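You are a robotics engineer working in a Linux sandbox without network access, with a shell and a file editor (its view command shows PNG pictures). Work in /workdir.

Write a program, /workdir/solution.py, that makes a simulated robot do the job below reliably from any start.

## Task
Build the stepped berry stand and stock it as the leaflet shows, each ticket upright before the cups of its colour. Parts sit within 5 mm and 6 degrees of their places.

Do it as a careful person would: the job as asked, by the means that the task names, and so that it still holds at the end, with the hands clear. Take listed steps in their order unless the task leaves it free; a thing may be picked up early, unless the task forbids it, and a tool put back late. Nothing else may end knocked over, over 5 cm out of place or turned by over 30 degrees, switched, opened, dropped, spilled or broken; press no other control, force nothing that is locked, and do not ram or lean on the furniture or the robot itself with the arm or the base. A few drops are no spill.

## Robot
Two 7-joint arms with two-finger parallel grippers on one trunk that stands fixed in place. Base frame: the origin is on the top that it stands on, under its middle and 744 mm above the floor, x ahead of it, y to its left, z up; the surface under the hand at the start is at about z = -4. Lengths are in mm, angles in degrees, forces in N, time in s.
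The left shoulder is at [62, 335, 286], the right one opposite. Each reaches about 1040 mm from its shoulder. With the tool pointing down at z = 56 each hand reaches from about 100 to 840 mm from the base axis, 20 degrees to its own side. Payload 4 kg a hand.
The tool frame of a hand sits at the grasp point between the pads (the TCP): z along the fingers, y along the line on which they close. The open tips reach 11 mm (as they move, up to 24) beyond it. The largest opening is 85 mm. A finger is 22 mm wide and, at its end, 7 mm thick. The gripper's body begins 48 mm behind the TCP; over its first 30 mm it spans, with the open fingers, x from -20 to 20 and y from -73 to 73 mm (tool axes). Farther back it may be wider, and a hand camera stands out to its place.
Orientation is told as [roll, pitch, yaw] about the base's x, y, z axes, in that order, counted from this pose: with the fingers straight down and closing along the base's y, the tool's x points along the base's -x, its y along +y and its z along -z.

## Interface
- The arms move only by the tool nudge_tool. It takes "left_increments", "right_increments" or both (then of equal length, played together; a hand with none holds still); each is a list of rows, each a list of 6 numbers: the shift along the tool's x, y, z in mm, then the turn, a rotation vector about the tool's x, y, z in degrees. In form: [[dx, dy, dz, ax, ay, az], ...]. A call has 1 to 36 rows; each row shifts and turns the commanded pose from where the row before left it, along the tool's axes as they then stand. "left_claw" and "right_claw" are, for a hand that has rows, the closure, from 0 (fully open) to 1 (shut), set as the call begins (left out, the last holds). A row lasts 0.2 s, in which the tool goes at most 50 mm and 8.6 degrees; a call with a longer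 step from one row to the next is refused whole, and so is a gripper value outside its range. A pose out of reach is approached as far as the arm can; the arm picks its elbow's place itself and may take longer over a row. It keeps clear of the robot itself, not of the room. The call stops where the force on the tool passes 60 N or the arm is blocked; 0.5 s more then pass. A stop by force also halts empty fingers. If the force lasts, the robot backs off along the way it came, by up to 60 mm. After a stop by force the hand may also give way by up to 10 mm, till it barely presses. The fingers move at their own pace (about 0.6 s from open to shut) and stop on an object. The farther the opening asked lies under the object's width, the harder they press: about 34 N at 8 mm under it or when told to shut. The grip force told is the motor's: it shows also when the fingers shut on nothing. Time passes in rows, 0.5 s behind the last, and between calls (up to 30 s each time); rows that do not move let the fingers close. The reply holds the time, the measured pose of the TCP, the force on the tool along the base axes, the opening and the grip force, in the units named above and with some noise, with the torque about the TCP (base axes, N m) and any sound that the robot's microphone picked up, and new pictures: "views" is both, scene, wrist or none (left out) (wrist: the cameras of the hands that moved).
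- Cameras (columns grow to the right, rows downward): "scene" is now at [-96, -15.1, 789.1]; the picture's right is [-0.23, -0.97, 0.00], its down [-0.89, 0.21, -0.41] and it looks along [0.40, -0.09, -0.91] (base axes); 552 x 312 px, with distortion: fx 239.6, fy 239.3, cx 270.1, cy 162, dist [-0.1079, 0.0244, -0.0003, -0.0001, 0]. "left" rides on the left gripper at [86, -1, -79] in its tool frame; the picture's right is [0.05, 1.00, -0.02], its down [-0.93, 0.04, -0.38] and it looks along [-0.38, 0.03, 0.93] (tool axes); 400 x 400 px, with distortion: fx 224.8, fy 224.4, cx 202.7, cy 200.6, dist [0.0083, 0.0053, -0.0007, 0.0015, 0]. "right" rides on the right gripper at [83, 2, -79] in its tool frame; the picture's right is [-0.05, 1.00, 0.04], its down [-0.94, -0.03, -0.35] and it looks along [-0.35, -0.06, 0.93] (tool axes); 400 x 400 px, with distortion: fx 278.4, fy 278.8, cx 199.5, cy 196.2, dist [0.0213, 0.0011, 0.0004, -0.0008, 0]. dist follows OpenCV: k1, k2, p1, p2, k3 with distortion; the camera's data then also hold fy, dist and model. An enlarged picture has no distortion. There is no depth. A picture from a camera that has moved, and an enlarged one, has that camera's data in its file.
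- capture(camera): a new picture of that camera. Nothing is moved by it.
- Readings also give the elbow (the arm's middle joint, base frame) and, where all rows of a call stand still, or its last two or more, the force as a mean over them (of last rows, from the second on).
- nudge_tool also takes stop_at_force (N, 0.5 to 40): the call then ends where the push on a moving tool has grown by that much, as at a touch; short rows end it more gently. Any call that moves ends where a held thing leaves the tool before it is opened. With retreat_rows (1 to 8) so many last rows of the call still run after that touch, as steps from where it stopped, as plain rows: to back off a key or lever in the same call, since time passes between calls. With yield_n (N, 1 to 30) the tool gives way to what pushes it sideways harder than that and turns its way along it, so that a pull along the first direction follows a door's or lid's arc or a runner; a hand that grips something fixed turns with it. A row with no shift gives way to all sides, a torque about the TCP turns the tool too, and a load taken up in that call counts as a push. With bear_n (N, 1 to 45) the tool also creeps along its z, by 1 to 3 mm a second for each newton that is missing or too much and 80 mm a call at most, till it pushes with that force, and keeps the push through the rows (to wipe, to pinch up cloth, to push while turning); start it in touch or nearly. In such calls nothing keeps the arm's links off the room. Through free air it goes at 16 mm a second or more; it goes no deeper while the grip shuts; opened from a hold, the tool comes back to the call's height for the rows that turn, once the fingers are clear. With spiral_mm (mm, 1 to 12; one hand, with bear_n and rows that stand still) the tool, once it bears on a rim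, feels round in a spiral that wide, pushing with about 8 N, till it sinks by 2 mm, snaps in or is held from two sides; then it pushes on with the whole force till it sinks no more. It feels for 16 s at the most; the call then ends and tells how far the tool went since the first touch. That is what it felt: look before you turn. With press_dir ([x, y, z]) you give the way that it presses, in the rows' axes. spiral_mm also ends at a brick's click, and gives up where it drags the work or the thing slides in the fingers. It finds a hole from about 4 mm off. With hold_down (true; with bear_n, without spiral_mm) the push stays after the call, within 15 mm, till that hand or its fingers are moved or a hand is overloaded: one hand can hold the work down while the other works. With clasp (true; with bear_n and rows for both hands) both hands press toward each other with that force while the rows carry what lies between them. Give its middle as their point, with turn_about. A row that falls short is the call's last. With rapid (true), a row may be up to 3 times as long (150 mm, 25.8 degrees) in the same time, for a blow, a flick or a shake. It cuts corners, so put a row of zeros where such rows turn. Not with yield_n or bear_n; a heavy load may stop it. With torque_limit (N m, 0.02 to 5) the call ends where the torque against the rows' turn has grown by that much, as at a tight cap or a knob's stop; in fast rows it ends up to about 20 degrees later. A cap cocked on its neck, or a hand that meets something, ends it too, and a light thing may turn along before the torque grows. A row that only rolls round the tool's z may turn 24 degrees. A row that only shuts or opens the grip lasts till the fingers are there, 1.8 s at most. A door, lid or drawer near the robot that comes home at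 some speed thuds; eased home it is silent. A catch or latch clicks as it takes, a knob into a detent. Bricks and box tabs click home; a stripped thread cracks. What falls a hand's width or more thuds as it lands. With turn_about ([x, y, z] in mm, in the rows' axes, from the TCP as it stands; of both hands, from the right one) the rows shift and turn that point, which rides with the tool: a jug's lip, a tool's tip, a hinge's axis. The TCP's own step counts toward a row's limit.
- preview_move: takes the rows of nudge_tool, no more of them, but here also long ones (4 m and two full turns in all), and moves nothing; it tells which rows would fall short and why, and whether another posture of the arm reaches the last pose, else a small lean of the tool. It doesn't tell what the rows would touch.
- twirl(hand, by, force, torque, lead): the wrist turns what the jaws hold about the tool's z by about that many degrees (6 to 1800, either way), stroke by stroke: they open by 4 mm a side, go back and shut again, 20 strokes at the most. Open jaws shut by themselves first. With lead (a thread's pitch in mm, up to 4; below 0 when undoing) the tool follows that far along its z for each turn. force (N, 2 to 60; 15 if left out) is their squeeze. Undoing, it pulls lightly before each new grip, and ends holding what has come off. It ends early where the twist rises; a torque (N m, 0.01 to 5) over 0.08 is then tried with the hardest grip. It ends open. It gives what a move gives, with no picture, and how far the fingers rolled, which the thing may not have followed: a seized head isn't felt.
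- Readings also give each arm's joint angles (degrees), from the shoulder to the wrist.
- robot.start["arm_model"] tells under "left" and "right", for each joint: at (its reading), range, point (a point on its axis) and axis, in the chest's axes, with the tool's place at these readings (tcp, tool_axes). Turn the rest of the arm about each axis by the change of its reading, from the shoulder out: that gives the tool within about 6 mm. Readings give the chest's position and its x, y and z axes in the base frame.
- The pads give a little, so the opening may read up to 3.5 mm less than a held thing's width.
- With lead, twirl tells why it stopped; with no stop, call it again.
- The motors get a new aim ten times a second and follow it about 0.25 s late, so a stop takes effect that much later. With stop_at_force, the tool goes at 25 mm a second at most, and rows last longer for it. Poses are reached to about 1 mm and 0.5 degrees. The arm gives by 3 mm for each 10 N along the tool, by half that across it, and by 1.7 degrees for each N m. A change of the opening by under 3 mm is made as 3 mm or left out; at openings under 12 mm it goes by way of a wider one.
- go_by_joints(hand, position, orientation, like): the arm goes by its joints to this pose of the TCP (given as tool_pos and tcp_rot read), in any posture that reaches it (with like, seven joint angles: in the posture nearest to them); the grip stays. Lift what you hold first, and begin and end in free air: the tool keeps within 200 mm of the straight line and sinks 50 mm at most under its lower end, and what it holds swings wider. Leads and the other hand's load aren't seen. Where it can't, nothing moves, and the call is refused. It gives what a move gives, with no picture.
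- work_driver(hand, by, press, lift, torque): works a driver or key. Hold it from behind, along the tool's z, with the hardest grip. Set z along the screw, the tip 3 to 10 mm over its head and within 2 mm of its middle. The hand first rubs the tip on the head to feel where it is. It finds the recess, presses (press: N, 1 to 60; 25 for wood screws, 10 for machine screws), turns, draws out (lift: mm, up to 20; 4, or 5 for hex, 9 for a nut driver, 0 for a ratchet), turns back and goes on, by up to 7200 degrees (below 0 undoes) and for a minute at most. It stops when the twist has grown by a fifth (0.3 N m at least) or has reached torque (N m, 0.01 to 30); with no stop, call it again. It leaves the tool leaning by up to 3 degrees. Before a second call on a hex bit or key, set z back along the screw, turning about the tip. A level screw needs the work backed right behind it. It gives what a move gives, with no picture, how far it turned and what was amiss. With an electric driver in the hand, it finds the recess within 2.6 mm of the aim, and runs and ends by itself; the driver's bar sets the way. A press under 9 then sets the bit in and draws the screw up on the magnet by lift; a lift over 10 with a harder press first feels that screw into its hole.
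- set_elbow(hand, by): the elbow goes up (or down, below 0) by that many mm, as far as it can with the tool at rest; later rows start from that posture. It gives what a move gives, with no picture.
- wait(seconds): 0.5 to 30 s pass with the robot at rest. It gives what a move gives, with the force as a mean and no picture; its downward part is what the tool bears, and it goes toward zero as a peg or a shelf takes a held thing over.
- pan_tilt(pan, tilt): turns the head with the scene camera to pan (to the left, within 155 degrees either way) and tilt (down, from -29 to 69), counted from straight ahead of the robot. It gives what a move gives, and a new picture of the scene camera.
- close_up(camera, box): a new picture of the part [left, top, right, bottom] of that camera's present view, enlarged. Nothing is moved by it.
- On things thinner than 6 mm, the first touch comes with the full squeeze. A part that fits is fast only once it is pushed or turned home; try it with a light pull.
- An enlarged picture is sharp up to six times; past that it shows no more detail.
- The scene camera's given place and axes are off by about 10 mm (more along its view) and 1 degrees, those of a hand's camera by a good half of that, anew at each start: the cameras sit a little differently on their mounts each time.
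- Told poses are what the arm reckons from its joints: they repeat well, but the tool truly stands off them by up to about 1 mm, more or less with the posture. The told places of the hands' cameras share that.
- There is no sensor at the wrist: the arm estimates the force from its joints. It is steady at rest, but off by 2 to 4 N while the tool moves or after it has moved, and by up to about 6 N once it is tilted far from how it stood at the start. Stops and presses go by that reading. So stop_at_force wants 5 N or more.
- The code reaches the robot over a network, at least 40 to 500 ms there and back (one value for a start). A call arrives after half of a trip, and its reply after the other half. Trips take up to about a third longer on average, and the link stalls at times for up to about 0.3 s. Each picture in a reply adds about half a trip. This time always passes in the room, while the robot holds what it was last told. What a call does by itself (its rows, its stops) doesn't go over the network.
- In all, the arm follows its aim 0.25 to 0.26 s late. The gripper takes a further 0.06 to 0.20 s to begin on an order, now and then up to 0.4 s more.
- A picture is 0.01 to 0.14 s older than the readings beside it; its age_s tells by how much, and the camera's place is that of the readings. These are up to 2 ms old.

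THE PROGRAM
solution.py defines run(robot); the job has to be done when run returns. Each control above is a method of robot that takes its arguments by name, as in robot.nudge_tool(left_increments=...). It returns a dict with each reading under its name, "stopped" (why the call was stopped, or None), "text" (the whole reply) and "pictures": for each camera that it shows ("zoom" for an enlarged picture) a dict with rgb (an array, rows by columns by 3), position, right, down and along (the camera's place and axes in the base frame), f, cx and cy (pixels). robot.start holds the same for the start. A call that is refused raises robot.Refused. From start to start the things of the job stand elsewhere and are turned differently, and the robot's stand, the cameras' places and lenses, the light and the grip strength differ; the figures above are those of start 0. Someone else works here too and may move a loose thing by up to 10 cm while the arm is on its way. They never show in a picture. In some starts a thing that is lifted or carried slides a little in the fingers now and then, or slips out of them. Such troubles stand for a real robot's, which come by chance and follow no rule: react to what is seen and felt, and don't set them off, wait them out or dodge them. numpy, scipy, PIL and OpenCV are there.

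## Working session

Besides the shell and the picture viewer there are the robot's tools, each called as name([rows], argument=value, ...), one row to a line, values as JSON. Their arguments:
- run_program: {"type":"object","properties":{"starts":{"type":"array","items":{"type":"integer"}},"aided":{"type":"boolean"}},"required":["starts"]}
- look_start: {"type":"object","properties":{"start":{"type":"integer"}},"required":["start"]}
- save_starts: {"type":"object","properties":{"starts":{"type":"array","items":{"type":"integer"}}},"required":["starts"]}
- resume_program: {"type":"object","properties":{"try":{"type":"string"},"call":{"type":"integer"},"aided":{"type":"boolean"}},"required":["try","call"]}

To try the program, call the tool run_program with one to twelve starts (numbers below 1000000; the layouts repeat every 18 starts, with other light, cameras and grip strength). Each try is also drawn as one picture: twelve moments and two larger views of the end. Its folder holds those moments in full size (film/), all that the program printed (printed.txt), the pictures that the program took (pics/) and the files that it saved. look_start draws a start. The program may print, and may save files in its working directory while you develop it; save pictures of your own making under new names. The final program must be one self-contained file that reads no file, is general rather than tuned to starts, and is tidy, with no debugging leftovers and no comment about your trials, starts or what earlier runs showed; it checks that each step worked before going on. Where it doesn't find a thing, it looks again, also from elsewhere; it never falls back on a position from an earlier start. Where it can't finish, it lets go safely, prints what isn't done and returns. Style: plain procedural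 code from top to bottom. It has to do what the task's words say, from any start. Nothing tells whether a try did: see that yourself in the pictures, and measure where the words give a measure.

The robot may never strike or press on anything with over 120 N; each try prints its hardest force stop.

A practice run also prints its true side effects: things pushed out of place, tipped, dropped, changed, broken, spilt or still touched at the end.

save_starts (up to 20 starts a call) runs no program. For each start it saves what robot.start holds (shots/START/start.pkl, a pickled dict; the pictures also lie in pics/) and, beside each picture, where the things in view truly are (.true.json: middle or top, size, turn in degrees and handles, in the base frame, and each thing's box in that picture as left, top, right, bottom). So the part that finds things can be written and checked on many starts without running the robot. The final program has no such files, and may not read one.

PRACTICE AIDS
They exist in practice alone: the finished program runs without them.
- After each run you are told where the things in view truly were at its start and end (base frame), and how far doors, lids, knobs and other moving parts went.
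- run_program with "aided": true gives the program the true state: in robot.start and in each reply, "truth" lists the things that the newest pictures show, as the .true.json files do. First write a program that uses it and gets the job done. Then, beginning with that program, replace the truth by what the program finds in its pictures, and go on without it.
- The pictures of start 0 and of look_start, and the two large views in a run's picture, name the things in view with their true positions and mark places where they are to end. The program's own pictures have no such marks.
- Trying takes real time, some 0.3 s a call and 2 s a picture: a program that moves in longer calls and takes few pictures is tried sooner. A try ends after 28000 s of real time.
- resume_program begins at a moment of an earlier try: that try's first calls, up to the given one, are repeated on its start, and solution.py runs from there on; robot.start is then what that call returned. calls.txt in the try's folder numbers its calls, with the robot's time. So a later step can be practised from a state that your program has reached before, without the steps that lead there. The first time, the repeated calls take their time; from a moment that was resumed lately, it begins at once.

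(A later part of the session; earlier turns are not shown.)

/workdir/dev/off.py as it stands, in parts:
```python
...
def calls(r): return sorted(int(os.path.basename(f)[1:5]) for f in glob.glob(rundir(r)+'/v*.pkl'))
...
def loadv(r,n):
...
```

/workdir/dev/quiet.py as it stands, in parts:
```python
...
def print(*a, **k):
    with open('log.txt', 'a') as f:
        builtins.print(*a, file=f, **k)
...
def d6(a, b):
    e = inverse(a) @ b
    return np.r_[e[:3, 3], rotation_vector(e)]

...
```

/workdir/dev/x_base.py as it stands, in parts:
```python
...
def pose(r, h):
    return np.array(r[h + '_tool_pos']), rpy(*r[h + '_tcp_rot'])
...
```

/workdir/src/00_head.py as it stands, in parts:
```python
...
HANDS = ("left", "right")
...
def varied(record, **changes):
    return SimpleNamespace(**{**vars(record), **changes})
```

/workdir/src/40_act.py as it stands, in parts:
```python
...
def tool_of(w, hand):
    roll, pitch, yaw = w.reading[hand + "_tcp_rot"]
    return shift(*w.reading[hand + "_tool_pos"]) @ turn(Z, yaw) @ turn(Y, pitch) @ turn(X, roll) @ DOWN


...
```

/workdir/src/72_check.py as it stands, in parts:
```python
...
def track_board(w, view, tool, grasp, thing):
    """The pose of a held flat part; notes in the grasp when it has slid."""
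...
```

```bash
cd /workdir && cat src/40_act.py src/30_see.py
```

```text
# ---------------------------------------------------------------- moving

def call(w, control, **arguments):
    try:
        reply = getattr(w.robot, control)(**arguments)
    except w.robot.Refused as refusal:
        raise Refusal(f"{control} was refused: {refusal}") from None
    if "left_tool_pos" in reply:
        w.reading = reply
        for hand, thing in w.held.items():
            if thing:
                thing.pose = tool_of(w, hand) @ w.hold[hand]
    return reply


def tool_of(w, hand):
    roll, pitch, yaw = w.reading[hand + "_tcp_rot"]
    return shift(*w.reading[hand + "_tool_pos"]) @ turn(Z, yaw) @ turn(Y, pitch) @ turn(X, roll) @ DOWN


def joints_of(w, hand):
    return np.array(w.reading[hand + "_joint angles"])


def nudge(w, hand, rows, opening=None, **options):
    if opening is not None:
        options[hand + "_claw"] = float(np.clip(1 - opening / 85, 0, 1))
    return call(w, "nudge_tool", **{hand + "_increments": np.asarray(rows, float).tolist()}, **options)


def set_fingers(w, hand, opening):
    return nudge(w, hand, np.zeros((3, 6)), opening)[hand + "_width"]


def grip_force(w, hand):
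    """The fingers' force; a small one is lost in the noise of a single reading."""
    forces = [w.reading[hand + "_grip_force"]]
    while len(forces) < (8 if max(forces) > 0.24 else 3) and forces[0] < 2.5:
        forces.append(call(w, "wait", seconds=0.5)[hand + "_grip_force"])
    return np.mean(forces)


def rows_between(start, goal, pace):
    distance, angle = gap(start, goal)
    count = min(34, int(max(distance / pace, angle / min(8.0, pace))) + 1)
    poses = np.array([between(start, goal, i / count) for i in range(count + 1)])
    steps = inverse(poses[:-1]) @ poses[1:]
    return np.c_[steps[:, :3, 3], rotation_vector(steps)]


def glide(w, hand, goal, pace=25, opening=None):
    """Moves the tool along a straight line and lets it settle."""
    reply = nudge(w, hand, np.vstack([rows_between(tool_of(w, hand), goal, pace), np.zeros((1, 6))]), opening)
    distance, angle = gap(tool_of(w, hand), goal)
    if reply["stopped"] or distance > 8 or angle > 3:
        raise Trouble(reply["stopped"] or f"the {hand} hand fell short")


def feel(w, hand, goal, pace, force=8):
    """Moves the tool along a straight line until it touches something; tells whether it did."""
    rows = np.vstack([rows_between(tool_of(w, hand), goal, pace), np.zeros((1, 6))])
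    return bool(nudge(w, hand, rows, stop_at_force=force)["stopped"])


def carried_balls(w, hand):
    blocks = hand_blocks(w.reading[hand + "_width"])
    if w.held[hand]:
        blocks = np.vstack([blocks, moved(w.held[hand].blocks, w.hold[hand], w.scale)])
    return beads(blocks, 14)


def posture_room(w, hand, joints):
    """Clearance of the whole arm with its load; the limbs need more of it than the hand."""
    skip = [w.held[hand]]
    return np.minimum(hand_room(w, hand, chain(w.arms[hand], joints)[0], carried_balls(w, hand), skip),
                      limb_room(w, hand, joints, skip) - 5)


def route(w, hand, goal, detour):
    """Postures to pass on a clear way to the goal posture."""
    arm, start = w.arms[hand], joints_of(w, hand)
    ends = np.array([start, goal])
    end_tools, end_room = chain(arm, ends)[0], np.minimum(posture_room(w, hand, ends), 25)
    nodes = [ends]
    for way in (np.array([Z, Z]), unit(Z - 2 * end_tools[:, :3, 2])):
        joints = ends
        for rise in (50, 100, 150, 200):
            tools = end_tools.copy()
            tools[:, :3, 3] += rise * way
            joints, reached = follow(arm, joints, tools)
            nodes.append(joints[reached])
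    for share in (0, 0.33, 0.67, 1):
        first, *_, last = start + (goal - start) * share
        nodes += [[[first * keep, lean, 0, bend, 0, 180 - lean - bend, last]]
                  for keep in (1, 0.6) for lean, bend in ((-12, 115), (8, 100), (3, 86), (25, 70))]
    nodes.append((start + goal) / 2 + w.random.normal(size=(40, 7)) * [30, 20, 30, 20, 20, 25, 40] + [0, -10, 0, -10, 0, 10, 0])
    nodes = np.vstack(nodes)
    nodes = nodes[(np.arange(len(nodes)) < 2) | (joint_room(arm, nodes) > 3) & (posture_room(w, hand, nodes) > end_room.min() - 2)]
    costs = np.abs(nodes[:, None] - nodes).max(-1) + 0.3 * length(nodes[:, None] - nodes) + 25
    if detour:
        costs *= w.random.uniform(1, 2, costs.shape) * costs / 100
        costs[0, 1] = costs[1, 0] = np.inf
    checked = set()
    for _ in range(400):
        before = dijkstra(costs, indices=1, return_predecessors=True)[1]
        if before[0] < 0:
            break
        path = [0]
        while path[-1] != 1:
            path.append(before[path[-1]])
        legs = [leg for leg in zip(path, path[1:]) if leg not in checked]
        if not legs:
            return nodes[path[1:]]
        for a, b in legs:
            joints = np.linspace(nodes[a], nodes[b], int(length(nodes[a] - nodes[b]) / 3) + 8)
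            tools = chain(arm, joints)[0]
            away = length(tools[:, None, :3, 3] - end_tools[:, :3, 3])
            checked.add((a, b))
            if (posture_room(w, hand, joints) < np.minimum((end_room - 3 + away / 10).min(1), 22)).any():
                costs[a, b] = costs[b, a] = np.inf
    raise Trouble(f"no clear way for the {hand} arm")


def travel(w, hand, goal):
    """Takes the arm to a posture, by another way if the robot refuses the first."""
    if np.abs(joints_of(w, hand) - goal).max() < 1.5:
        return
    for detour in (False, True, True):
        try:
            for joints in route(w, hand, goal, detour):
                tool = chain(w.arms[hand], joints)[0][0]
                reply = call(w, "go_by_joints", hand=hand, position=tool[:3, 3].tolist(), like=joints.tolist(),
                             orientation=Rotation.from_matrix((tool @ DOWN)[:3, :3]).as_euler("xyz", degrees=True).tolist())
                if reply["stopped"] or gap(tool_of(w, hand), tool)[0] > 10:
                    raise Trouble(reply["stopped"] or f"the {hand} arm fell short")
        except Refusal:
            print("REFUSED", joints_of(w, hand), joints)  # DEV
            continue
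        call(w, "wait", seconds=0.5)
        return
    raise Trouble(f"the {hand} arm was refused every way")


def best_postures(w, hand, paths, skip=()):
    """For each row of tool poses, the best posture in which to begin it and its cost (infinite if there is none)."""
    arm, swivels = w.arms[hand], np.array([0, 14, -14, 28, -28, 44, -44, 60, -60, 80, -80])
    poses = np.repeat(paths, len(swivels), 0)
    first, usable = postures(arm, poses[:, 0], np.tile(swivels, len(paths)))
    cost = np.where(usable, np.tile((swivels / 60) ** 2, len(paths)) + (first[:, 0] / 115) ** 6, np.inf)
    joints, worst, reserve = first.copy(), np.zeros(len(first)), 2 * (w.held[hand] is None)
    for i in range(paths.shape[1]):
        alive = np.flatnonzero(np.isfinite(cost))
        if not len(alive):
            break
        joints[alive], reached = follow(arm, joints[alive], poses[alive, i])
        slack, room = joint_room(arm, joints[alive]), limb_room(w, hand, joints[alive], skip)
        cost[alive[~reached | (slack < 1 + reserve) | (room < 10 + reserve)]] = np.inf
        strain = (np.maximum(1 - slack / 16, 0) ** 2 + np.maximum(1 - room / 50, 0) ** 2
                  + 0.3 * np.maximum(1 - np.abs(joints[alive, 5]) / 20, 0) ** 2)
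        worst[alive] = np.maximum(worst[alive], 5 * strain)
    cost = (cost + worst).reshape(len(paths), -1)
    return first.reshape(len(paths), -1, 7)[np.arange(len(paths)), cost.argmin(1)], cost.min(1)


def visit(w, hand, tools, costs=0.0):
    """Takes the tool to whichever of the poses suits the arm best."""
    joints, strain = best_postures(w, hand, tools[:, None], [w.held[hand]])
    strain += costs + np.abs(joints - joints_of(w, hand)).max(1) / 200
    strain[hand_room(w, hand, tools, carried_balls(w, hand), [w.held[hand]]) < 22] = np.inf
    if not np.isfinite(strain.min()):
        raise Trouble(f"the {hand} hand cannot get there")
    travel(w, hand, joints[strain.argmin()])


def back_off(w, hand):
    """Raises the hand a little, as far as that goes."""
    tool = tool_of(w, hand)
    if tool[2, 3] < 200:
        nudge(w, hand, rows_between(tool, shift(z=LIFT) @ tool, 15))


# ---------------------------------------------------------------- taking pictures

def camera_pose(picture):
    pose = shift(*picture["position"])
    pose[:3, :3] = Rotation.from_matrix(np.c_[picture["right"], picture["down"], picture["along"]]).as_matrix()
    return pose


def snap(w, camera, box=None):
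    """An undistorted view, white balanced, with the robot's shape at that moment."""
    box = [int(value) for value in ([0, 0, *w.cameras[camera]["size"]] if box is None else box)]
    picture = call(w, "close_up", camera=camera, box=box)["pictures"]["zoom"]
    return SimpleNamespace(camera=camera, pose=camera_pose(picture), focal=picture["f"],
                           middle=np.array([picture["cx"], picture["cy"]]), maps={},
                           image=(picture["rgb"] * w.balance[camera]).astype(np.float32),
                           robot=np.vstack([arm_blocks(w, "left"), arm_blocks(w, "right"), mast_blocks()[:-1]]))


def snap_at(w, camera, points):
    """An enlarged view that frames the points as far as the camera sees them."""
    data = w.cameras[camera]
    pose = w.head if camera == "scene" else tool_of(w, camera) @ w.mount[camera]
    seen = apply(inverse(pose @ twist(w.correction[camera])), points)
    flat = np.clip(seen[:, :2] / np.maximum(seen[:, 2:], 1), -1.5, 1.5)
    radius = (flat ** 2).sum(1, keepdims=True)
    size, (first, second) = data["size"], data.get("dist", (0, 0))[:2]
    pixels = np.clip(flat * (1 + first * radius + second * radius ** 2) * data["f"] + [data["cx"], data["cy"]], 0, size)
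    span = size * np.clip((np.ptp(pixels, axis=0) / size).max(), 0.22, 1)
    corner = np.clip((pixels.min(0) + pixels.max(0) - span) / 2, 0, size - span)
    return snap(w, camera, np.r_[corner, corner + span])


def turn_head(w, pan, tilt):
    w.head = camera_pose(call(w, "pan_tilt", pan=float(pan), tilt=float(tilt))["pictures"]["scene"])


def stitched(tiles):
    """One view from enlarged views that were taken from the same place."""
    focal = tiles[0].focal
    middle = np.max([tile.middle * focal / tile.focal for tile in tiles], 0)
    size = middle + np.max([(tile.image.shape[1::-1] - tile.middle) * focal / tile.focal for tile in tiles], 0)
    total = 0
    for tile in tiles:
        zoom = focal / tile.focal
        weight = np.outer(*[np.hanning(count) for count in tile.image.shape[:2]])[..., None] ** 2 + 1e-6
        total += cv2.warpAffine((np.dstack([tile.image, np.ones_like(weight)]) * weight).astype(np.float32),
                                np.c_[zoom * np.eye(2), middle - zoom * tile.middle], tuple(size.astype(int)))
    return varied(tiles[0], middle=middle, image=total[..., :3] / np.maximum(total[..., 3:], 1e-12))


def panorama(w):
    size = w.cameras["scene"]["size"]
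    corners = [np.array([x, y]) for y in (0, 0.32, 0.64) for x in (0, 0.32, 0.64)]
    return stitched([snap(w, "scene", np.r_[corner * size, (corner + 0.36) * size]) for corner in corners])


# ---------------------------------------------------------------- fitting shapes to pictures

def lens(view, correction):
    """Matrix from the base frame to pixels; the correction is shift, turn and change of focal length in percent."""
    focal = view.focal * (1 + correction[6] / 100)
    inner = np.array([[focal, 0, view.middle[0], 0], [0, focal, view.middle[1], 0], [0, 0, 1, 0], [0, 0, 0, 1]])
    return inner @ inverse(view.pose @ twist(correction))


def lens_of(w, view):
    return lens(view, w.correction[view.camera])


def eye_of(w, view):
    return (view.pose @ twist(w.correction[view.camera]))[:3, 3]


def project(matrix, points):
    seen = apply(matrix, points)
    return seen[..., :2] / np.maximum(seen[..., 2:], 1e-3) - 1e6 * (seen[..., 2:] < 10)


def on_level(w, view, pixels, level):
    """Where the rays through pixels meet a level plane."""
    pixels, eye = np.asarray(pixels, float), eye_of(w, view)
    rays = apply(inverse(lens_of(w, view)), np.concatenate([pixels, np.ones_like(pixels[..., :1])], -1)) - eye
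    return eye + rays * (level - eye[2]) / np.minimum(rays[..., 2:], -1e-3)


def in_picture(view, pixels, border=3):
    return ((pixels > border) & (pixels < np.array(view.image.shape[1::-1]) - 1 - border)).all(-1)


def sample(image, pixels):
    flat = np.clip(pixels, -9, 9999).astype(np.float32).reshape(-1, 2)
    padded = np.resize(flat, (len(flat) // 1024 + 1, 1024, 2))
    values = cv2.remap(image, padded, None, cv2.INTER_LINEAR, borderMode=cv2.BORDER_REPLICATE)
    return values.reshape(-1, *image.shape[2:])[:len(flat)].reshape(*pixels.shape[:-1], *image.shape[2:])


def hidden(points, eye, blocks, margin):
    """Which points have a block between them and the eye."""
    behind = np.zeros(len(points), bool)
    for first in range(0, len(points) * bool(len(blocks)), 2000):
        start = within_blocks(points[first:first + 2000], blocks)
        way = within_blocks(eye, blocks) - start + 1e-9
        half = blocks[:, 12:15] + blocks[:, 15:] + margin
        a, b = (-half - start) / way, (half - start) / way
        behind[first:first + 2000] = (np.maximum(np.minimum(a, b).max(-1), 0) < np.minimum(np.maximum(a, b).min(-1), 0.9)).any(-1)
    return behind


def visible_edges(w, view, thing, pose):
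    """The thing's edge samples that the view should show: its outline, or that of its face where a thin part lies flat."""
    eye, placed = eye_of(w, view), sized(pose, w.scale)
    own_eye = apply(inverse(placed), eye)
    along, inner, outer = np.einsum("ni,nji->jn", unit(own_eye - thing.edges[:, :3]), thing.edges[:, 3:12].reshape(-1, 3, 3))
    outline = np.abs(thing.edges[:, 7]) > 0.99 if lies_flat(thing, pose) else outer <= 0
    edges = thing.edges[outline & (inner > 0) & (np.abs(along) < 0.96) & (thing.edges[:, 2] >= thing.sunk)]
    edges = edges[in_picture(view, project(lens_of(w, view) @ placed, edges[:, :3]))]
    points = apply(placed, edges[:, :3])
    return edges[~(hidden(edges[:, :3], own_eye, thing.core, -0.15) | hidden(points, eye, view.robot, 1.5)
                   | hidden(points, eye, part_blocks(w, [thing]), -0.3))]


def edge_pixels(matrix, edges):
    """Pixels of edge samples and the directions from them into their faces."""
    pixels = project(matrix, edges[:, :3])
    along = unit(project(matrix, edges[:, :3] + 0.2 * edges[:, 3:6]) - pixels)
    return pixels, along[..., ::-1] * [1, -1]


def find_steps(view, pixels, inward, tints, reach):
    """Offset and strength of the colour step nearest to each expected edge point."""
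    offsets = np.arange(-reach - 3, reach + 3.01, 0.5)
    sideways = inward[:, None, None, ::-1] * [1, -1] * np.array([-1.5, -0.5, 0.5, 1.5])[:, None]
    colours = sample(view.image, pixels[:, None, None] + inward[:, None, None] * offsets[:, None, None] + sideways).mean(2)
    slope = ndimage.gaussian_filter1d((colours * tints[:, None]).sum(-1), 1.8, axis=1, order=1) * 2
    slope /= colours.mean((1, 2))[:, None] + 15
    before, middle, after = slope[:, 4:-6], slope[:, 5:-5], slope[:, 6:-4]
    peaks = np.where((middle >= before) & (middle > after), np.maximum(middle, 0), 0)
    best = np.arange(len(pixels)), np.argmax(peaks / (1 + (offsets[5:-5] / reach) ** 2), 1)
    fine = 0.25 * (after[best] - before[best]) / np.maximum(2 * middle[best] - before[best] - after[best], 1e-9)
    return offsets[5:-5][best[1]] + np.clip(fine, -0.25, 0.25), peaks[best]


def fit(sights, matrices, spread, reaches, guess=0.0):
    """Finds the unknowns that lay edge samples on the pictures' edges.

    sights pairs views with samples, matrices(unknowns) gives each pair's projection and spread says how far
    the unknowns may stray from zero. Returns them, their uncertainty and the share of samples found per pair.
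    """
    spread = np.asarray(spread, float)
    values = guess + np.zeros(len(spread))
    for reach in reaches:
        found, weights = [], []
        for (view, edges), matrix in zip(sights, matrices(values)):
            pixels, inward = edge_pixels(matrix, edges)
            offset, strength = find_steps(view, pixels, inward, edges[:, 12:], reach)
            found.append((edges[:, :3], pixels + inward * offset[:, None], inward))
            weights.append(np.clip((strength - 0.008) / 0.05, 0, 1))
        weights = np.concatenate(weights)

        def misses(unknowns):
            return np.concatenate([((project(matrix, points) - pixels) * inward).sum(1)
                                   for (points, pixels, inward), matrix in zip(found, matrices(unknowns))])

        miss = misses(values)
        rates = np.stack([misses(values + 0.001 * step) - miss for step in np.diag(spread)], 1) / 0.001
        for tolerance in reach * np.array([0.8, 0.5, 0.3, 0.25]):
            weighted = rates.T * (weights / (1 + (miss / tolerance) ** 2) ** 2 / (3 * tolerance) ** 2)
            doubt = np.linalg.inv(weighted @ rates + np.eye(len(spread)))
            step = -doubt @ (weighted @ miss + values / spread)
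            values, miss = values + step * spread, miss + rates @ step
    good = np.split((np.abs(miss) < 1.2) & (weights > 0.1), np.cumsum([len(edges) for _, edges in sights])[:-1])
    return values, np.sqrt(np.diag(doubt)) * spread, np.array([hits.mean() for hits in good])
```

```bash
cd /workdir && sed -n 1,110p src/50_find.py; cat dev/off.py dev/x_load.py dev/x_shuffle.py dev/x_res.py
```

```text
# ---------------------------------------------------------------- finding things

def grid(low, high, step, level):
    return np.stack(np.meshgrid(np.arange(low[0], high[0], step), np.arange(low[1], high[1], step), level), -1).reshape(-1, 3)


def open_to(w, view, points):
    """Which points are in the picture and not behind the robot."""
    return in_picture(view, project(lens_of(w, view), points)) & ~hidden(points, eye_of(w, view), view.robot, 0)


def table_colour(w, view):
    """The commonest nearly neutral colour at the table's level."""
    points = grid([0, -500], [700, 500], 8, w.table)
    colours = sample(cv2.blur(view.image, (5, 5)), project(lens_of(w, view), points[open_to(w, view, points)]))
    logs = np.log(np.vstack([colours, np.full(3, np.median(view.image))]) + 4)
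    cast = np.zeros(2)
    for share in (60, 50, 40):
        away = length(np.diff(logs) - cast)
        common = np.median(logs[away <= np.percentile(away, share)], 0)
        cast = np.diff(common)
    return np.exp(common) - 4


def balanced(w, view):
    """Sets the camera's white balance from this view."""
    table = table_colour(w, view)
    w.balance[view.camera] = w.balance[view.camera] * table.mean() / table
    view.image = (view.image * table.mean() / table).astype(np.float32)
    return view


def pixels_per_mm(w, view):
    return view.focal / max(1.2 * eye_of(w, view)[2], 150)


def paint_map(w, view, paint):
    """1 where the view shows the paint, with lettering and small gaps filled in, and 0 elsewhere."""
    if paint not in view.maps:
        soft = cv2.GaussianBlur(view.image, (0, 0), 1.0)
        red, green, blue = cv2.split(np.log(soft + 4))
        hue, saturation = bearing(red - green, green - blue), np.hypot(red - green, green - blue)
        if paint == "white":
            mask = (saturation < 0.16) & (soft.mean(-1) > 1.15 * table_colour(w, view).mean())
        else:
            middle, leeway, least = PAINTS[paint]
            mask = (np.abs(wrap(hue - middle)) < leeway) & (saturation > least)
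        size = 2 * round(4 * pixels_per_mm(w, view)) + 1
        view.maps[paint] = cv2.morphologyEx(cv2.medianBlur(mask.astype(np.uint8), 3), cv2.MORPH_CLOSE,
                                            cv2.getStructuringElement(cv2.MORPH_ELLIPSE, (size, size))).astype(np.float32)
    return view.maps[paint]


def outline_scores(matrix, eye, image, edges, places, reach):
    """For each place, how well the image steps up across the edges when they are shifted there."""
    which, edge_of = np.nonzero(((eye - places) @ edges[:, 6:9].T > (edges[:, :3] * edges[:, 6:9]).sum(1))
                                & ((eye - places) @ edges[:, 9:12].T <= (edges[:, :3] * edges[:, 9:12]).sum(1)))
    pixels, inward = edge_pixels(matrix, np.c_[places[which] + edges[edge_of, :3], edges[edge_of, 3:6]])
    inside, outside = sample(image, pixels + reach * inward), sample(image, pixels - reach * inward)
    rise = ((inside - outside) * edges[edge_of, 12:]).sum(1) / ((inside + outside).mean(1) / 2 + 15)
    return np.bincount(which, np.tanh(np.maximum(rise, 0) / 0.15), len(places)) / (np.bincount(which, None, len(places)) + 1)


def search(w, view, thing, places, turns, step, count, least):
    """The poses, made of a place and a turn, in which the thing's outline matches the view best.

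    At least that share of its spots has to show its paint; with none asked for, the thing is near its known pose.
    """
    matrix, eye = lens_of(w, view), eye_of(w, view)
    reach = 0.5 * step * pixels_per_mm(w, view) + 0.5
    soft, paint = (cv2.GaussianBlur(image, (0, 0), 0.6 * reach) for image in (view.image, paint_map(w, view, thing.paint)))
    edges = w.random.permutation(thing.edges[thing.edges[:, 2] >= thing.sunk])[:2000 if thing.kind == "cup" else 300]
    if least:
        middle = middle_of(w, thing, turns[0])[2] * Z
        places = places[sample(cv2.dilate(paint, np.ones((15, 15))), project(matrix, places + middle)) > 0.5]
        places = places[open_to(w, view, places + middle)]
    else:
        edges = visible_edges(w, view, thing, thing.pose)
    found = []
    for turned in turns:
        spots, near = apply(sized(turned, w.scale), thing.spots), places
        for some, needed in ((spots[::len(spots) // 3], 0.6 * least), (spots, least)):
            score = sample(paint, project(matrix, near[:, None] + some)).mean(1) * bool(least)
            near, score = near[score >= needed], score[score >= needed]
        for i in range(0, len(near), 1000):
            score[i:i + 1000] += outline_scores(matrix, eye, soft, moved_edges(edges, turned, w.scale), near[i:i + 1000], reach)
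        found += [(score[i], shift(*near[i]) @ turned) for i in np.argsort(-score)[:40 * count - 39]]
    best = []
    for _, pose in sorted(found, key=lambda pair: -pair[0]):
        if all(length(pose[:3, 3] - other[:3, 3]) > 2.5 * step for other in best):
            best.append(pose)
            if len(best) == count:
                break
    return best


def refine(w, views, thing, pose, spread, reaches, axes=np.eye(4)):
    """The thing's pose fitted to the views, and the share of its outline that they show.

    The spread holds the leeway along and about the given axes.
    """
    support = 0.0
    for stage in (reaches[:-1], reaches[-2:]):
        sights = [(view, edges) for view in views if len(edges := visible_edges(w, view, thing, pose)) > 11]
        if not sights:
            return pose, 0.0
        middle = shift(*middle_of(w, thing, pose)) @ axes
        before = np.array([lens_of(w, view) @ middle for view, _ in sights])
        after = sized(inverse(middle) @ pose, w.scale)
        values, _, shares = fit(sights, lambda v: before @ twist(v) @ after, spread, stage)
import sys,pickle;sys.path.insert(0,'/workdir')
import solution as S
from solution import *
np.set_printoptions(precision=2,suppress=True,linewidth=200)
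def world(st):
    return SimpleNamespace(reading=st,arms={h:read_arm(st,h) for h in HANDS},correction={c:np.zeros(7) for c in HANDS+('scene',)},scale=1.0,things=[])
def mkview(w,p):
    P=shift(*p['position']);P[:3,:3]=Rotation.from_matrix(np.array([p['right'],p['down'],p['along']]).T).as_matrix()
    w.reading=p['read']
    return SimpleNamespace(camera=p['cam'],pose=P,focal=p['f'],middle=np.array([p['cx'],p['cy']]),image=p['rgb'].astype(np.float32),robot=np.vstack([arm_blocks(w,h) for h in HANDS]+[mast_blocks()]))
def draw(w,v,things,k=2):
    im=cv2.resize(np.clip(v.image,0,255).astype(np.uint8),None,fx=k,fy=k,interpolation=cv2.INTER_CUBIC)
    for t in things:
        e=visible_edges(w,v,t,t.pose)
        for u in project(lens_of(w,v)@sized(t.pose,w.scale),e[:,:3]):
            cv2.circle(im,tuple(int(round(x)) for x in ((u+.5)*k-.5)*8),7,(0,255,255),-1,cv2.LINE_AA,3)
    return im
def sheet(ims,cols,out='/workdir/pics/a.png'):
    h=max(i.shape[0] for i in ims);wd=max(i.shape[1] for i in ims)
    W=np.zeros((h*((len(ims)+cols-1)//cols),wd*cols,3),np.uint8)
    for i,im in enumerate(ims): W[i//cols*h:i//cols*h+im.shape[0],i%cols*wd:i%cols*wd+im.shape[1]]=im
    cv2.imwrite(out,W[...,::-1])
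COL={'cran':'red','blue':'blue','goos':'green'}
def from_truth(t):
    k=t['name'].split()[-1]
    return new_thing(k,shift(*t['centre'][:2],t['foot_top_z'][0])@turn(Z,t['yaw']),COL.get(t['name'][:4]))
def flat(x): return twist([x[0],x[1],x[2],0,0,x[3]])
import glob,os,time
def rundir(r): return sorted(glob.glob(f'/workdir/runs/{r}*'))[-1]
def calls(r): return sorted(int(os.path.basename(f)[1:5]) for f in glob.glob(rundir(r)+'/v*.pkl'))
_shape={}
def loadv(r,n):
    v,d=pickle.load(open(rundir(r)+'/v%04d.pkl'%n,'rb'))
    v=SimpleNamespace(**v);v.image=cv2.imdecode(v.image,1).astype(np.float32);w=SimpleNamespace(**d)
    for t in w.things:
        if t.name not in _shape: _shape[t.name]=new_thing(t.kind,None,t.colour)
        for k in('edges','spots','core','blocks'): setattr(t,k,getattr(_shape[t.name],k))
    w.plinth=w.things[0];w.held={h:None if i is None else w.things[i] for h,i in w.held.items()}
    for h in HANDS:
        if w.held[h]: w.held[h].pose=tool_of(w,h)@w.hold[h]
    return w,v
def show(r,ns,cols=4,k=1,marks=True):
    ims=[]
    for n in ns:
        w,v=loadv(r,n);im=draw(w,v,[t for t in w.things if t.pose is not None and marks],k).copy()
        cv2.putText(im,str(n),(2,14),0,.5,(255,255,0));ims.append(im)
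    sheet(ims,cols)
import builtins; print = S.print = builtins.print
def checkpoints(r): return sorted(int(os.path.basename(f)[1:5]) for f in glob.glob(rundir(r)+'/w*.pkl'))
def loadw(r,n=None):
    w=SimpleNamespace(**pickle.load(open(rundir(r)+'/w%04d.pkl'%(n if n and n>0 else checkpoints(r)[n or 0]),'rb')))
    for t in w.things:
        f=new_thing(t.kind,None,t.colour)
        for k,x in vars(f).items():
            if k in('edges','spots','core','blocks','misses') or not hasattr(t,k): setattr(t,k,x)
    return w
def chainplan(w,t,goals):
    t0=time.time();out=[];G=grips(w,t)
    for i in range(4):
        d=plan_transfer(w,[t],G,goals);p=d or plan_relay(w,t,G,goals)
        if not p:
            p=plan_shove(w,t)
            if not p: out.append('FAIL');break
            out.append('shove %s %d %s'%(p.hand[0],round(180-tilt_of(p.tool)),np.round(p.stroke[:2]))); t.pose=shift(*p.stroke)@t.pose; continue
        out.append('%s w%d %d>%d %s'%(p.hand[0],p.grip.width,round(180-tilt_of(p.tool)),round(180-tilt_of(p.target@p.grip.pose)),'seat' if d else 'slot' if any(gap(p.target,s)[0]<1 for s in free_slots(w,t)) else 't%d'%round(tilt_of(p.target))))
        if d: break
        t.pose=p.target
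    return ' | '.join(out),round(time.time()-t0)
import glob, json
def loaded_world(robot):
    best, fresh = None, new_world(robot)
    for r in [r for r in glob.glob('/workdir/runs/04[3]_*') + glob.glob('/workdir/runs/0[5-9]*') if glob.glob(r + '/w0*.pkl') and glob.glob(r + '/film.png')] + ['/workdir/runs/020_start1', '/workdir/runs/020_start3', '/workdir/runs/035_start74', '/workdir/runs/035_start72']:
        w = SimpleNamespace(**pickle.load(open(sorted(glob.glob(r + '/w0*.pkl'))[0], 'rb')))
        e = length(w.mount['left'][:3, 3] - fresh.mount['left'][:3, 3])
        if best is None or e < best[0]: best = (e, w, r)
    w = best[1]
    if best[0] > 0.25: return None
    for k in ('robot', 'reading', 'arms', 'head', 'cameras', 'mount', 'held', 'hold', 'grasp', 'random', 'stand_lost', 'squeeze'): setattr(w, k, getattr(fresh, k))
    w.things = [varied(new_thing(t.kind, t.pose, t.colour), sunk=t.sunk, rack=getattr(t, 'rack', None)) for t in w.things]; w.plinth = w.things[0]
    print(best[2], round(best[0], 1), w.strength)
    return w
def rec(**k):
    with open('rec.txt', 'a') as f: f.write(json.dumps({a: round(float(b), 2) if not isinstance(b, str) else b for a, b in k.items()}) + '\n')
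def each_cup(w, depth=16, leans=(0, 12, -12)):
    cups = [t for t in w.things if t.kind == 'cup']; last = 'right'; s = w.scale
    clear_hands(w)
    for i, cup in enumerate(cups):
        opts = []
        for l in leans:
            g = new_grip(s * (CUP.rim - 1) * Z, 2 * s * CUP.rim_radius, depth, np.eye(4), l, 0)
            opts += [(best_approach(w, h, cup, cup.pose @ likenesses(cup) @ g.pose, g.width + 15, True), h, g) for h in HANDS]
        (c, tool, joints), hand, g = min(opts, key=lambda o: o[0][0] + o[2].cost + 2 * (o[1] != last))
        if c == np.inf: continue
        last = hand
        try:
            travel(w, other_hand(hand), PARKED); travel(w, hand, joints)
            rel = shift(*-cup.pose[:3, 3]) @ tool
            check_loose(w, snap(w, hand), cup)
            glide(w, hand, shift(z=30) @ shift(*cup.pose[:3, 3]) @ rel, 10, g.width + 12)
            yield i, hand, cup, rel
        except Trouble as e:
            print('T', e)
        set_fingers(w, hand, g.width + 12); back_off(w, hand)
def any_world(robot):
    w = loaded_world(robot)
    if w is None:
        w = new_world(robot); survey(w); checkpoint(w)
    return w
def run(robot):
    w = any_world(robot); P = builtins.print; clear_hands(w)
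    cups = [t for t in w.things if t.kind == 'cup']; options = [g for g in grips(w, cups[0]) if g.cost < 7]
    good = bad = 0
    for i, cup in enumerate(cups):
        for rep in range(3):
            cup.snags = []; print('cup', i, 'x')
            for tries in range(5):
                try:
                    yaw = turn(Z, w.random.uniform(0, 180))[:3, 0]
                    plan = plan_transfer(w, [varied(cup, snags=cup.snags + [yaw])], options, cup.pose @ likenesses(cup))
                    if not plan: break
                    plan.thing = cup; hand = plan.hand
                    pick(w, plan); cup.misses[hand] = 0
                    tool = tool_of(w, hand)
                    j = joints_of(w, hand); travel(w, hand, ALOFT); travel(w, hand, j); check_hold(w, hand)
                    rest = w.grasp[hand].origin
                    glide(w, hand, shift(z=12) @ rest @ inverse(w.hold[hand]), 8)
                    feel(w, hand, shift(z=-1) @ rest @ inverse(w.hold[hand]), 2.5)
                    let_go(w, hand); cup.pose = rest; good += 1
                    break
                except Trouble as e:
                    print('T', str(e)[4:16]); bad += 1
                    for h in HANDS:
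                        if w.held[h]: lower_here(w, h)
                    clear_hands(w)
                    if cup.pose is None: break
            if cup.pose is None: break
    clear_hands(w)
    P(good, bad)
def resumed(robot, run, n):
    w = SimpleNamespace(**pickle.load(open('/workdir/runs/%s/w%04d.pkl' % (run, n), 'rb')))
    w.robot = robot
    if not hasattr(w, 'cameras'):
        st = pickle.load(open('/workdir/shots/%s/start.pkl' % run.split('start')[1], 'rb'))
        w.cameras = {c: {**p, "rgb": None, "size": np.array(p["rgb"].shape[1::-1])} for c, p in st["pictures"].items()}
    _C[0] = n
    call(w, 'wait', seconds=0.5)
    return w
NAMES = {'red': 'cranberry', 'blue': 'blueberry', 'green': 'gooseberry', None: ''}
def truly(w, thing, camera='scene', near=None):
    near = thing.pose[:3, 3] if near is None else near
    snap_at(w, camera, near + np.vstack([circle(0, 0, z, 25) for z in (0, 40)]))
    tr = [t for t in TRUTH['last'] if t['name'].endswith(thing.kind) and t['name'].startswith(NAMES[thing.colour])]
    near = thing.pose[:3, 3] if near is None else near
    return min(tr, key=lambda t: length(np.array(t['centre'][:2]) - near[:2]), default=None)
def brief(t): return t and (t['centre'], t['yaw'], t['tilt'])
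```

```bash
cd /workdir && cat src/25_clear.py; sed -n 110,269p src/50_find.py
```

```text
# ---------------------------------------------------------------- clearance

def beads(blocks, size):
    """Balls (place, radius) that cover the surfaces of blocks."""
    found = []
    for b in blocks:
        half = b[12:15] + b[15]
        radius = min(half.min(), max(size, b[15]))
        inner = half - radius
        grid = np.stack(np.meshgrid(*[np.linspace(-h, h, int(np.ceil(2 * h / (1.3 * max(radius, size)))) + 1) for h in inner]),
                        -1).reshape(-1, 3)
        grid = grid[(np.abs(grid) >= inner - 1e-6).any(1)]
        found.append(np.c_[grid @ b[:9].reshape(3, 3) + b[9:12], np.full(len(grid), radius)])
    return np.vstack(found)


def clearance(points, radii, blocks):
    """Least distance of each row of balls from the blocks."""
    least = np.full(len(points), 200.0)
    if not len(points) or not len(blocks):
        return least
    middles = points.mean(1)
    spans = (length(points - middles[:, None]) + radii).max(1)
    rough = length(np.maximum(np.abs(within_blocks(middles, blocks)) - blocks[:, 12:15], 0)) - blocks[:, 15]
    for b, near in zip(blocks, rough.T - spans < 60):
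        if near.any():
            over = np.abs((points[near] - b[9:12]) @ b[:9].reshape(3, 3).T) - b[12:15]
            away = length(np.maximum(over, 0)) + np.minimum(over.max(-1), 0) - b[15] - radii
            least[near] = np.minimum(least[near], away.min(1))
    return least


def swollen(blocks, by):
    return blocks + np.r_[np.zeros(15), by]


def other_hand(hand):
    return HANDS[hand == "left"]


def part_blocks(w, skip):
    return np.vstack([np.empty((0, 16))] + [moved(t.blocks, t.pose, w.scale) for t in w.things
                                            if t.pose is not None and not any(t is other for other in skip)])


def surroundings(w, skip=()):
    return np.vstack([block([-400, -1500, -500], [1500, 1500, w.table]), *w.room.values(), part_blocks(w, skip)])


def own_column(w, hand):
    shoulder = w.arms[hand].shoulder
    return np.array([rod(shoulder * [1, 1, 0], shoulder, 54), rod(shoulder - 40 * Z, shoulder, 72)])


def hand_room(w, hand, tools, balls, skip=()):
    """Clearance of balls that ride on the tool, for each of its poses."""
    blocks = np.vstack([surroundings(w, skip), swollen(arm_blocks(w, other_hand(hand)), 30), own_column(w, hand),
                        swollen(mast_blocks(), 6)])
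    return clearance(apply(tools, balls[:, :3]), balls[:, 3], blocks)


def limb_room(w, hand, joints, skip=()):
    """Clearance of upper arm, forearm and wrist for each posture."""
    _, places, _ = chain(w.arms[hand], joints)
    points = np.concatenate([np.linspace(places[:, a], places[:, b], count, axis=1)[:, first:]
                             for a, b, count, first in ((1, 3, 10, 3), (3, 5, 8, 1), (5, 6, 5, 1))], 1)
    blocks = np.vstack([surroundings(w, skip), swollen(arm_blocks(w, other_hand(hand)), 20), swollen(mast_blocks(), 20)])
    return np.minimum(clearance(points, np.repeat([58, 52, 42], [7, 7, 4]), blocks),
                      clearance(points[:, 12:], 44, own_column(w, hand)))


        values, _, shares = fit(sights, lambda v: before @ twist(v) @ after, spread, stage)
        pose = middle @ twist(values) @ inverse(middle) @ pose
        support = np.average(shares, weights=[len(edges) for _, edges in sights])
    return pose, support


def painted(w, view, thing, pose):
    """Share of the thing's spots that show its paint."""
    spots = apply(sized(pose, w.scale), thing.spots)
    spots = spots[open_to(w, view, spots)]
    return (sample(paint_map(w, view, thing.paint), project(lens_of(w, view), spots)).sum() + 0.7) / (len(spots) + 1)


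def settle(w, views, thing, start, spread, axes=np.eye(4)):
    reach = int(np.clip(max(spread[:2]) * views[0].focal / length(eye_of(w, views[0]) - start[:3, 3]), 4, 12))
    return refine(w, views, thing, start, spread, [reach, reach] + [reach, 7, 5] * (spread is ANYHOW) + [3, 2, 2], axes)


def best_match(w, views, thing, starts, spread):
    """The best of the fits from several starting poses, and the trust that its outline and paint deserve."""
    fits = [settle(w, views, thing, start, spread) for start in starts]
    fits = [(pose, support * min(1.0, painted(w, views[0], thing, pose) / 0.65) - 0.08 * (tilt_of(pose) > 110)) for pose, support in fits]
    return max(fits, key=lambda pair: pair[1], default=(None, 0.0))


def locate(w, view, thing, spread, axes=np.eye(4)):
    """Pose and support of a thing that stands within a few spreads of where it is expected."""
    middle = shift(*middle_of(w, thing, thing.pose)) @ axes
    axis = np.argmax(spread[3:])
    angles = np.linspace(-3, 3, 6 * int(np.ceil(spread[3 + axis] / 4)) + 1) * spread[3 + axis]
    turns = middle @ turn(np.eye(3)[axis], angles) @ inverse(middle) @ thing.pose
    steps = [np.arange(-round(1.5 * reach), round(1.5 * reach) + 1) * 2.5 * (reach > 1) for reach in spread[:3]]
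    places = np.unique(np.stack(np.meshgrid(*steps), -1).reshape(-1, 3), axis=0) @ axes[:3, :3].T
    expected = refine(w, [view], thing, thing.pose, spread, [4, 3, 2, 2], axes)
    starts = [thing.pose] + search(w, view, thing, places, turns, 2.5, 3, 0.0)
    best = max((settle(w, [view], thing, start, spread, axes) for start in starts), key=lambda pair: pair[1])
    return best if best[1] > expected[1] + 0.06 else expected


def find_and_size(w, view, thing, low, high, turns):
    """Pose and scale of a large thing whose size is known only roughly."""
    places = grid(low, high, 10, w.table + np.arange(-90, 91, 36))
    pose, trust = best_match(w, [view], thing, search(w, view, thing, places, turns, 13, 4, 0.7), [13, 13, 30, 0.2, 0.2, 5])
    if trust < 0.6:
        raise Trouble(f"the {thing.name} was not found")
    eye = eye_of(w, view)
    factor = (eye[2] - w.table) / (eye[2] - pose[2, 3])
    return shift(*(factor - 1) * (pose[:3, 3] - eye)) @ pose, factor * w.scale


def table_edge(w, view, frame, outward, across, sense):
    """How far along the frame's x the table ends: where the brightness steps up (sense 1) or down (-1) along a line."""
    points = apply(frame, np.stack(np.meshgrid(outward, across, 0), -1).reshape(-1, 3))
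    level = np.log(sample(view.image, project(lens_of(w, view), points)).mean(1) + 8)
    clear = open_to(w, view, points) & ~hidden(points + 9 * Z, eye_of(w, view), surroundings(w), 6) & (level > 2.2)
    level, clear = level.reshape(len(across), -1), clear.reshape(len(across), -1)
    clear = clear[:, 6:] & clear[:, :-6]
    steps = np.tanh(sense * (level[:, 6:] - level[:, :-6]) / 0.25) * clear
    return outward[3 + np.argmax(steps.sum(0) / (clear.sum(0) + 0.3 * len(across)))]


def find_room(w, view):
    """Finds the leaflet, the walls behind it and on the right, and the next table on the left."""
    plain = varied(w, scale=1.0, room={})
    leaflet = new_thing("leaflet")
    pose, size = find_and_size(plain, view, leaflet, [380, -450], [800, 450], turn(Z, np.arange(-118, -61, 2)) @ turn(X, LEAFLET.slope))
    frame = shift(*pose[:3, 3]) @ turn(Z, yaw_of(pose) + 90)
    plain.room["leaflet"] = moved(leaflet.blocks, pose, size)
    back = table_edge(plain, view, frame, np.arange(110, 400, 3), np.arange(-500, 600, 10), 1)
    right = table_edge(plain, view, frame @ turn(Z, -90), np.arange(240, 900, 3), np.arange(-500, back, 8), 1)
    left = table_edge(plain, view, frame @ turn(Z, 90), np.arange(240, 1100, 3), np.arange(-back, 500, 8), -1)
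    w.room.update(leaflet=swollen(plain.room["leaflet"], 6), walls=moved(
        [block([back - 15, -1500, 0], [back + 300, 1500, 1500]), block([-1500, -right - 300, 0], [back, 15 - right, 1500]),
         block([-900, left + 50, 0], [back, left + 900, 230])], frame))
    w.leaflet = sized(pose, size)
    w.top = SimpleNamespace(frame=frame, low=[-700, 10 - right], high=[back, left])


def free_places(w, view, step, around):
    """Points of the table that the view shows; around is a point and a radius, or None."""
    places = apply(w.top.frame, grid(w.top.low, w.top.high, step, 0)) * [1, 1, 0] + w.table * Z
    if around:
        places = places[length(places[:, :2] - around[0][:2]) < around[1]]
    places = places[in_picture(view, project(lens_of(w, view), places))]
    return places[~hidden(places, eye_of(w, view), w.room["leaflet"], -6)]


def search_steps(thing):
    """How finely a thing is sought, in place and in angle."""
    return {"plinth": (10, 4), "side": (7, 6), "tread": (7, 4), "ticket": (4, 9), "cup": (3, 15)}[thing.kind]


def find_upright(w, view, thing, around=None):
    """Looks for a loose thing that stands as it was laid out."""
    step, angle = search_steps(thing)
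    places = free_places(w, view, step, around) + RACK.floor * Z * bool(thing.sunk)
    places = places[clearance(places[:, None] + 8 * Z, 0.0, part_blocks(w, [thing])) > 14]
    turns = turn(Z, np.arange(0, 360 / len(likenesses(thing)), angle))
    starts = search(w, view, thing, places, turns, step, 4, 0.6 if thing.colour else 0.7)
    pose, trust = best_match(w, [view], thing, starts, [step, step, 0.5, 0.1, 0.1, 5])
    print(" ", thing.name, round(trust, 2), end="")  # DEV
    if trust > FOUND[thing.kind]:
        thing.pose = pose
        if thing.sunk:
            rack = block([-112, -22, -4], [112, 22, 16]) if thing.kind == "side" else swollen(new_thing("slot").blocks, 1)
            thing.rack, w.room[id(thing)] = pose, moved(rack, pose, w.scale)
    return trust > FOUND[thing.kind]


def unexplained(w, view, paint):
    """The view with the paint of the known parts faded."""
    mask = paint_map(w, view, paint).copy()
    for thing in w.things[1:]:
        if thing.pose is not None and thing.paint == paint:
            pixels = project(lens_of(w, view) @ sized(thing.pose, w.scale), thing.edges[:, :3])
            if np.abs(pixels).max() < 9999:
                cv2.fillConvexPoly(mask, cv2.convexHull(pixels.astype(np.int32)), 0.4)
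    return varied(view, maps={paint: mask})


def fallen_poses(w, view, thing, around, tilts, levels):
    """For each tilt and each height above the table, the poses in which the thing matches the view best."""
    step, angle = search_steps(thing)
    places, yaws = free_places(w, view, step, around), turn(Z, np.arange(0, 360, angle))
    return [pose for tilt in tilts for level in levels
            for pose in search(w, view, thing, places + level * Z, yaws @ resting(w, thing, turn(X, tilt)), step, 2, 0.55)]


def match_fallen(w, views, thing, around):
    """Pose and trust of a thing that may lie anyhow; the bare table is the likeliest place."""
    views = [unexplained(w, views[0], thing.paint)] + views[1:]
    starts = fallen_poses(w, views[0], thing, around, LYING[thing.kind], [0])
    level = best_match(w, views, thing, starts, ON_TABLE)
    if level[1] > 0.9:
        return level
    starts += fallen_poses(w, views[0], thing, around, LYING[thing.kind], [22, 50, 80, 110])
    starts += fallen_poses(w, views[0], thing, around, LEANING[thing.kind], [0, 30, 70])
    free = best_match(w, views, thing, starts, ANYHOW)
    if free[1] <= level[1] + 0.06:
        return level
    if level[0] is not None and np.abs(heights(w, thing, free[0]) - heights(w, thing, level[0])).max() < 5:
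        return level[0], free[1]
    return free


def lettering_up(w, view, ticket, pose):
    """The ticket's pose with its top where the name is, which is printed wider than the price."""
    poses = pose, pose @ shift(z=TICKET.height * w.scale) @ turn(Y, 180)
    points = np.array([[sign * x, 0, z] for sign in (-1, 1) for x in range(15, 24) for z in range(28, 33)])
    return max(poses, key=lambda way: sample(view.image, project(lens_of(w, view) @ sized(way, w.scale), points)).min(1).mean())


def find_missing(w, view):
    given_up = set()
    for thing in w.things:
        if thing.pose is None and thing.name not in given_up and not find_upright(w, view, thing):
            given_up.add(thing.name)
    return sorted(given_up)
```

```bash
cd /workdir && grep -n "slot" src/20_shapes.py; cat > /tmp/t1.py <<'E'
exec(open('/workdir/dev/off.py').read())
r='035_start78'
for n in [c for c in calls(r) if 1025<c<1110]:
    w,v=loadv(r,n)
    for h in HANDS:
        t=w.held[h]
        if t and v.camera==h:
            g=w.grasp[h]
            for sunk in (0,16):
                t.sunk=sunk; gg=varied(g)
                p=track_board(w,v,tool_of(w,h),gg,t)
                print(' |',n,sunk,d6(tool_of(w,h)@g.hold,p), t.pose[2,3].round(1))
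E
python3 /tmp/t1.py 2>&1 | head -40
```

```text
78:        edges.append(ring_edges(oblong(i * p.pitch, p.rail_y, p.rail_top, p.slot_length, p.slot_width), -BRIGHT, 6))
118:def slot_shape():
122:    slot = ring_edges(oblong(0, 0, RACK.bar_top, PLINTH.slot_length, PLINTH.slot_width), -BRIGHT, 2)
124:    return np.vstack([bar[np.abs(bar[:, 3]) > 0.9], slot]), np.array(blocks), oblong(0, 0, RACK.bar_top, 40, 18)
146:                    "ticket": (ticket_shape, colour), "cup": (cup_shape, colour), "slot": (slot_shape, "wood"),
  board 1.0 | 1027 0 [ 0.49  0.19 -0.15  0.03 -0.1  -0.02] 72.1
  board 1.0 | 1027 16 [ 0.38  0.08 -0.12 -0.   -0.08 -0.02] 72.1
  board 0.65 SLID 1.0 | 1032 0 [ 0.67 -1.77 -0.89 -2.72 -0.21 -0.02] 75.6
  board 0.18 SLID 1.0 | 1032 16 [ 0.63 -0.77 -1.03 -0.25 -0.26 -0.06] 75.6
  board 1.0 | 1035 0 [ 0.    0.23 -0.09  0.02 -0.01  0.02] 80.0
  board 1.0 | 1035 16 [ 0.    0.07 -0.12 -0.   -0.04 -0.01] 80.0
  board 1.0 | 1037 0 [ 0.2   0.17 -0.05  0.02  0.01  0.03] 21.8
  board 1.0 | 1037 16 [ 0.2   0.03 -0.07 -0.   -0.01 -0.  ] 21.8
  board 0.6 SLID 0.74 | 1041 0 [  0.41 -17.66  -2.53 -12.33  -0.07  -0.02] 3.9
  board 1.0 | 1041 16 [ 0.    0.09 -0.16 -0.   -0.04 -0.01] 3.9
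  board 0.39 SLID 1.0 | 1044 0 [-0.3  17.42  6.18 14.36  0.02  0.01] 23.0
  board 0.73 SLID 1.0 | 1044 16 [-0.29 16.33  5.92 12.37  0.   -0.01] 23.0
  board 0.56 SLID 0.64 | 1048 0 [  0.03 -19.98  -1.61 -14.72  -0.01   0.01] 3.8
  board 1.0 | 1048 16 [ 0.3  -0.09  0.12  0.   -0.02 -0.  ] 3.8
  board 0.34 SLID 1.0 | 1051 0 [-0.27 16.73  5.33 14.62  0.05  0.08] 22.2
  board 0.62 SLID 1.0 | 1051 16 [-0.21 15.5   5.   12.57 -0.01 -0.  ] 22.2
  board 0.66 SLID 0.73 | 1055 0 [  0.05 -16.82  -0.74 -14.9   -0.09  -0.07] 3.6
  board 1.0 | 1055 16 [ 0.32 -0.22  0.32  0.   -0.07 -0.02] 3.6
  board 0.37 SLID 1.0 | 1058 0 [-0.16 16.15  5.33 15.77 -0.02 -0.  ] 22.7
  board 0.64 SLID 0.89 | 1058 16 [ 0.26  7.18  4.13  0.32 -0.01  0.  ] 22.7
  board 0.56 SLID 0.7 | 1062 0 [  0.   -21.41  -1.75 -16.44  -0.04  -0.02] 3.3
  board 1.0 | 1062 16 [-0.05  0.06 -0.11 -0.   -0.04 -0.01] 3.3
  board 0.35 SLID 1.0 | 1065 0 [-0.05 19.51  7.5  14.85 -0.03 -0.01] 23.2
  board 0.63 SLID 0.79 | 1065 16 [ 0.23 10.04  5.91  0.16 -0.03 -0.01] 23.2
  board 0.6 SLID 0.78 | 1069 0 [ -0.07 -19.52  -1.44 -14.56   0.02   0.03] 3.5
  board 1.0 | 1069 16 [ 0.63 -0.23  0.38  0.   -0.01  0.01] 3.5
  board 0.4 SLID 1.0 | 1072 0 [ 0.32 18.89  6.3  15.07 -0.06  0.01] 22.7
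  board 0.69 SLID 1.0 | 1072 16 [ 0.3  17.79  6.15 12.4  -0.08 -0.02] 22.7
  board 0.59 SLID 0.68 | 1076 0 [ -0.09 -21.18  -1.38 -16.02  -0.01  -0.01] 3.1
  board 1.0 | 1076 16 [ 0.18 -0.16  0.25  0.   -0.02 -0.  ] 3.1
  board 0.39 SLID 1.0 | 1079 0 [ 0.06 18.94  7.31 12.71  0.03  0.04] 22.1
  board 0.71 SLID 1.0 | 1079 16 [ 0.01 15.35  7.32  4.41  0.04  0.02] 22.1
  board 0.6 SLID 0.73 | 1083 0 [  0.02 -17.1   -1.17 -15.64  -0.03  -0.  ] 3.7
  board 1.0 | 1083 16 [-0.03 -0.04 -0.   -0.   -0.06 -0.02] 3.7
  board 0.34 SLID 1.0 | 1086 0 [-0.32 16.22  5.48 16.72  0.06  0.03] 23.0
  board 0.67 SLID 0.85 | 1086 16 [0.27 7.22 4.51 0.41 0.02 0.03] 23.0
  board 0.59 SLID 0.69 | 1090 0 [  0.03 -16.78  -0.95 -15.4    0.    -0.02] 4.2
  board 1.0 | 1090 16 [-0.02 -0.05  0.   -0.   -0.05 -0.02] 4.2
  board 0.34 SLID 1.0 | 1093 0 [ 0.42 15.24  5.32 13.91 -0.16 -0.04] 23.3
  board 0.65 SLID 0.85 | 1093 16 [-0.14  6.75  4.09  0.33 -0.09 -0.07] 23.3
```

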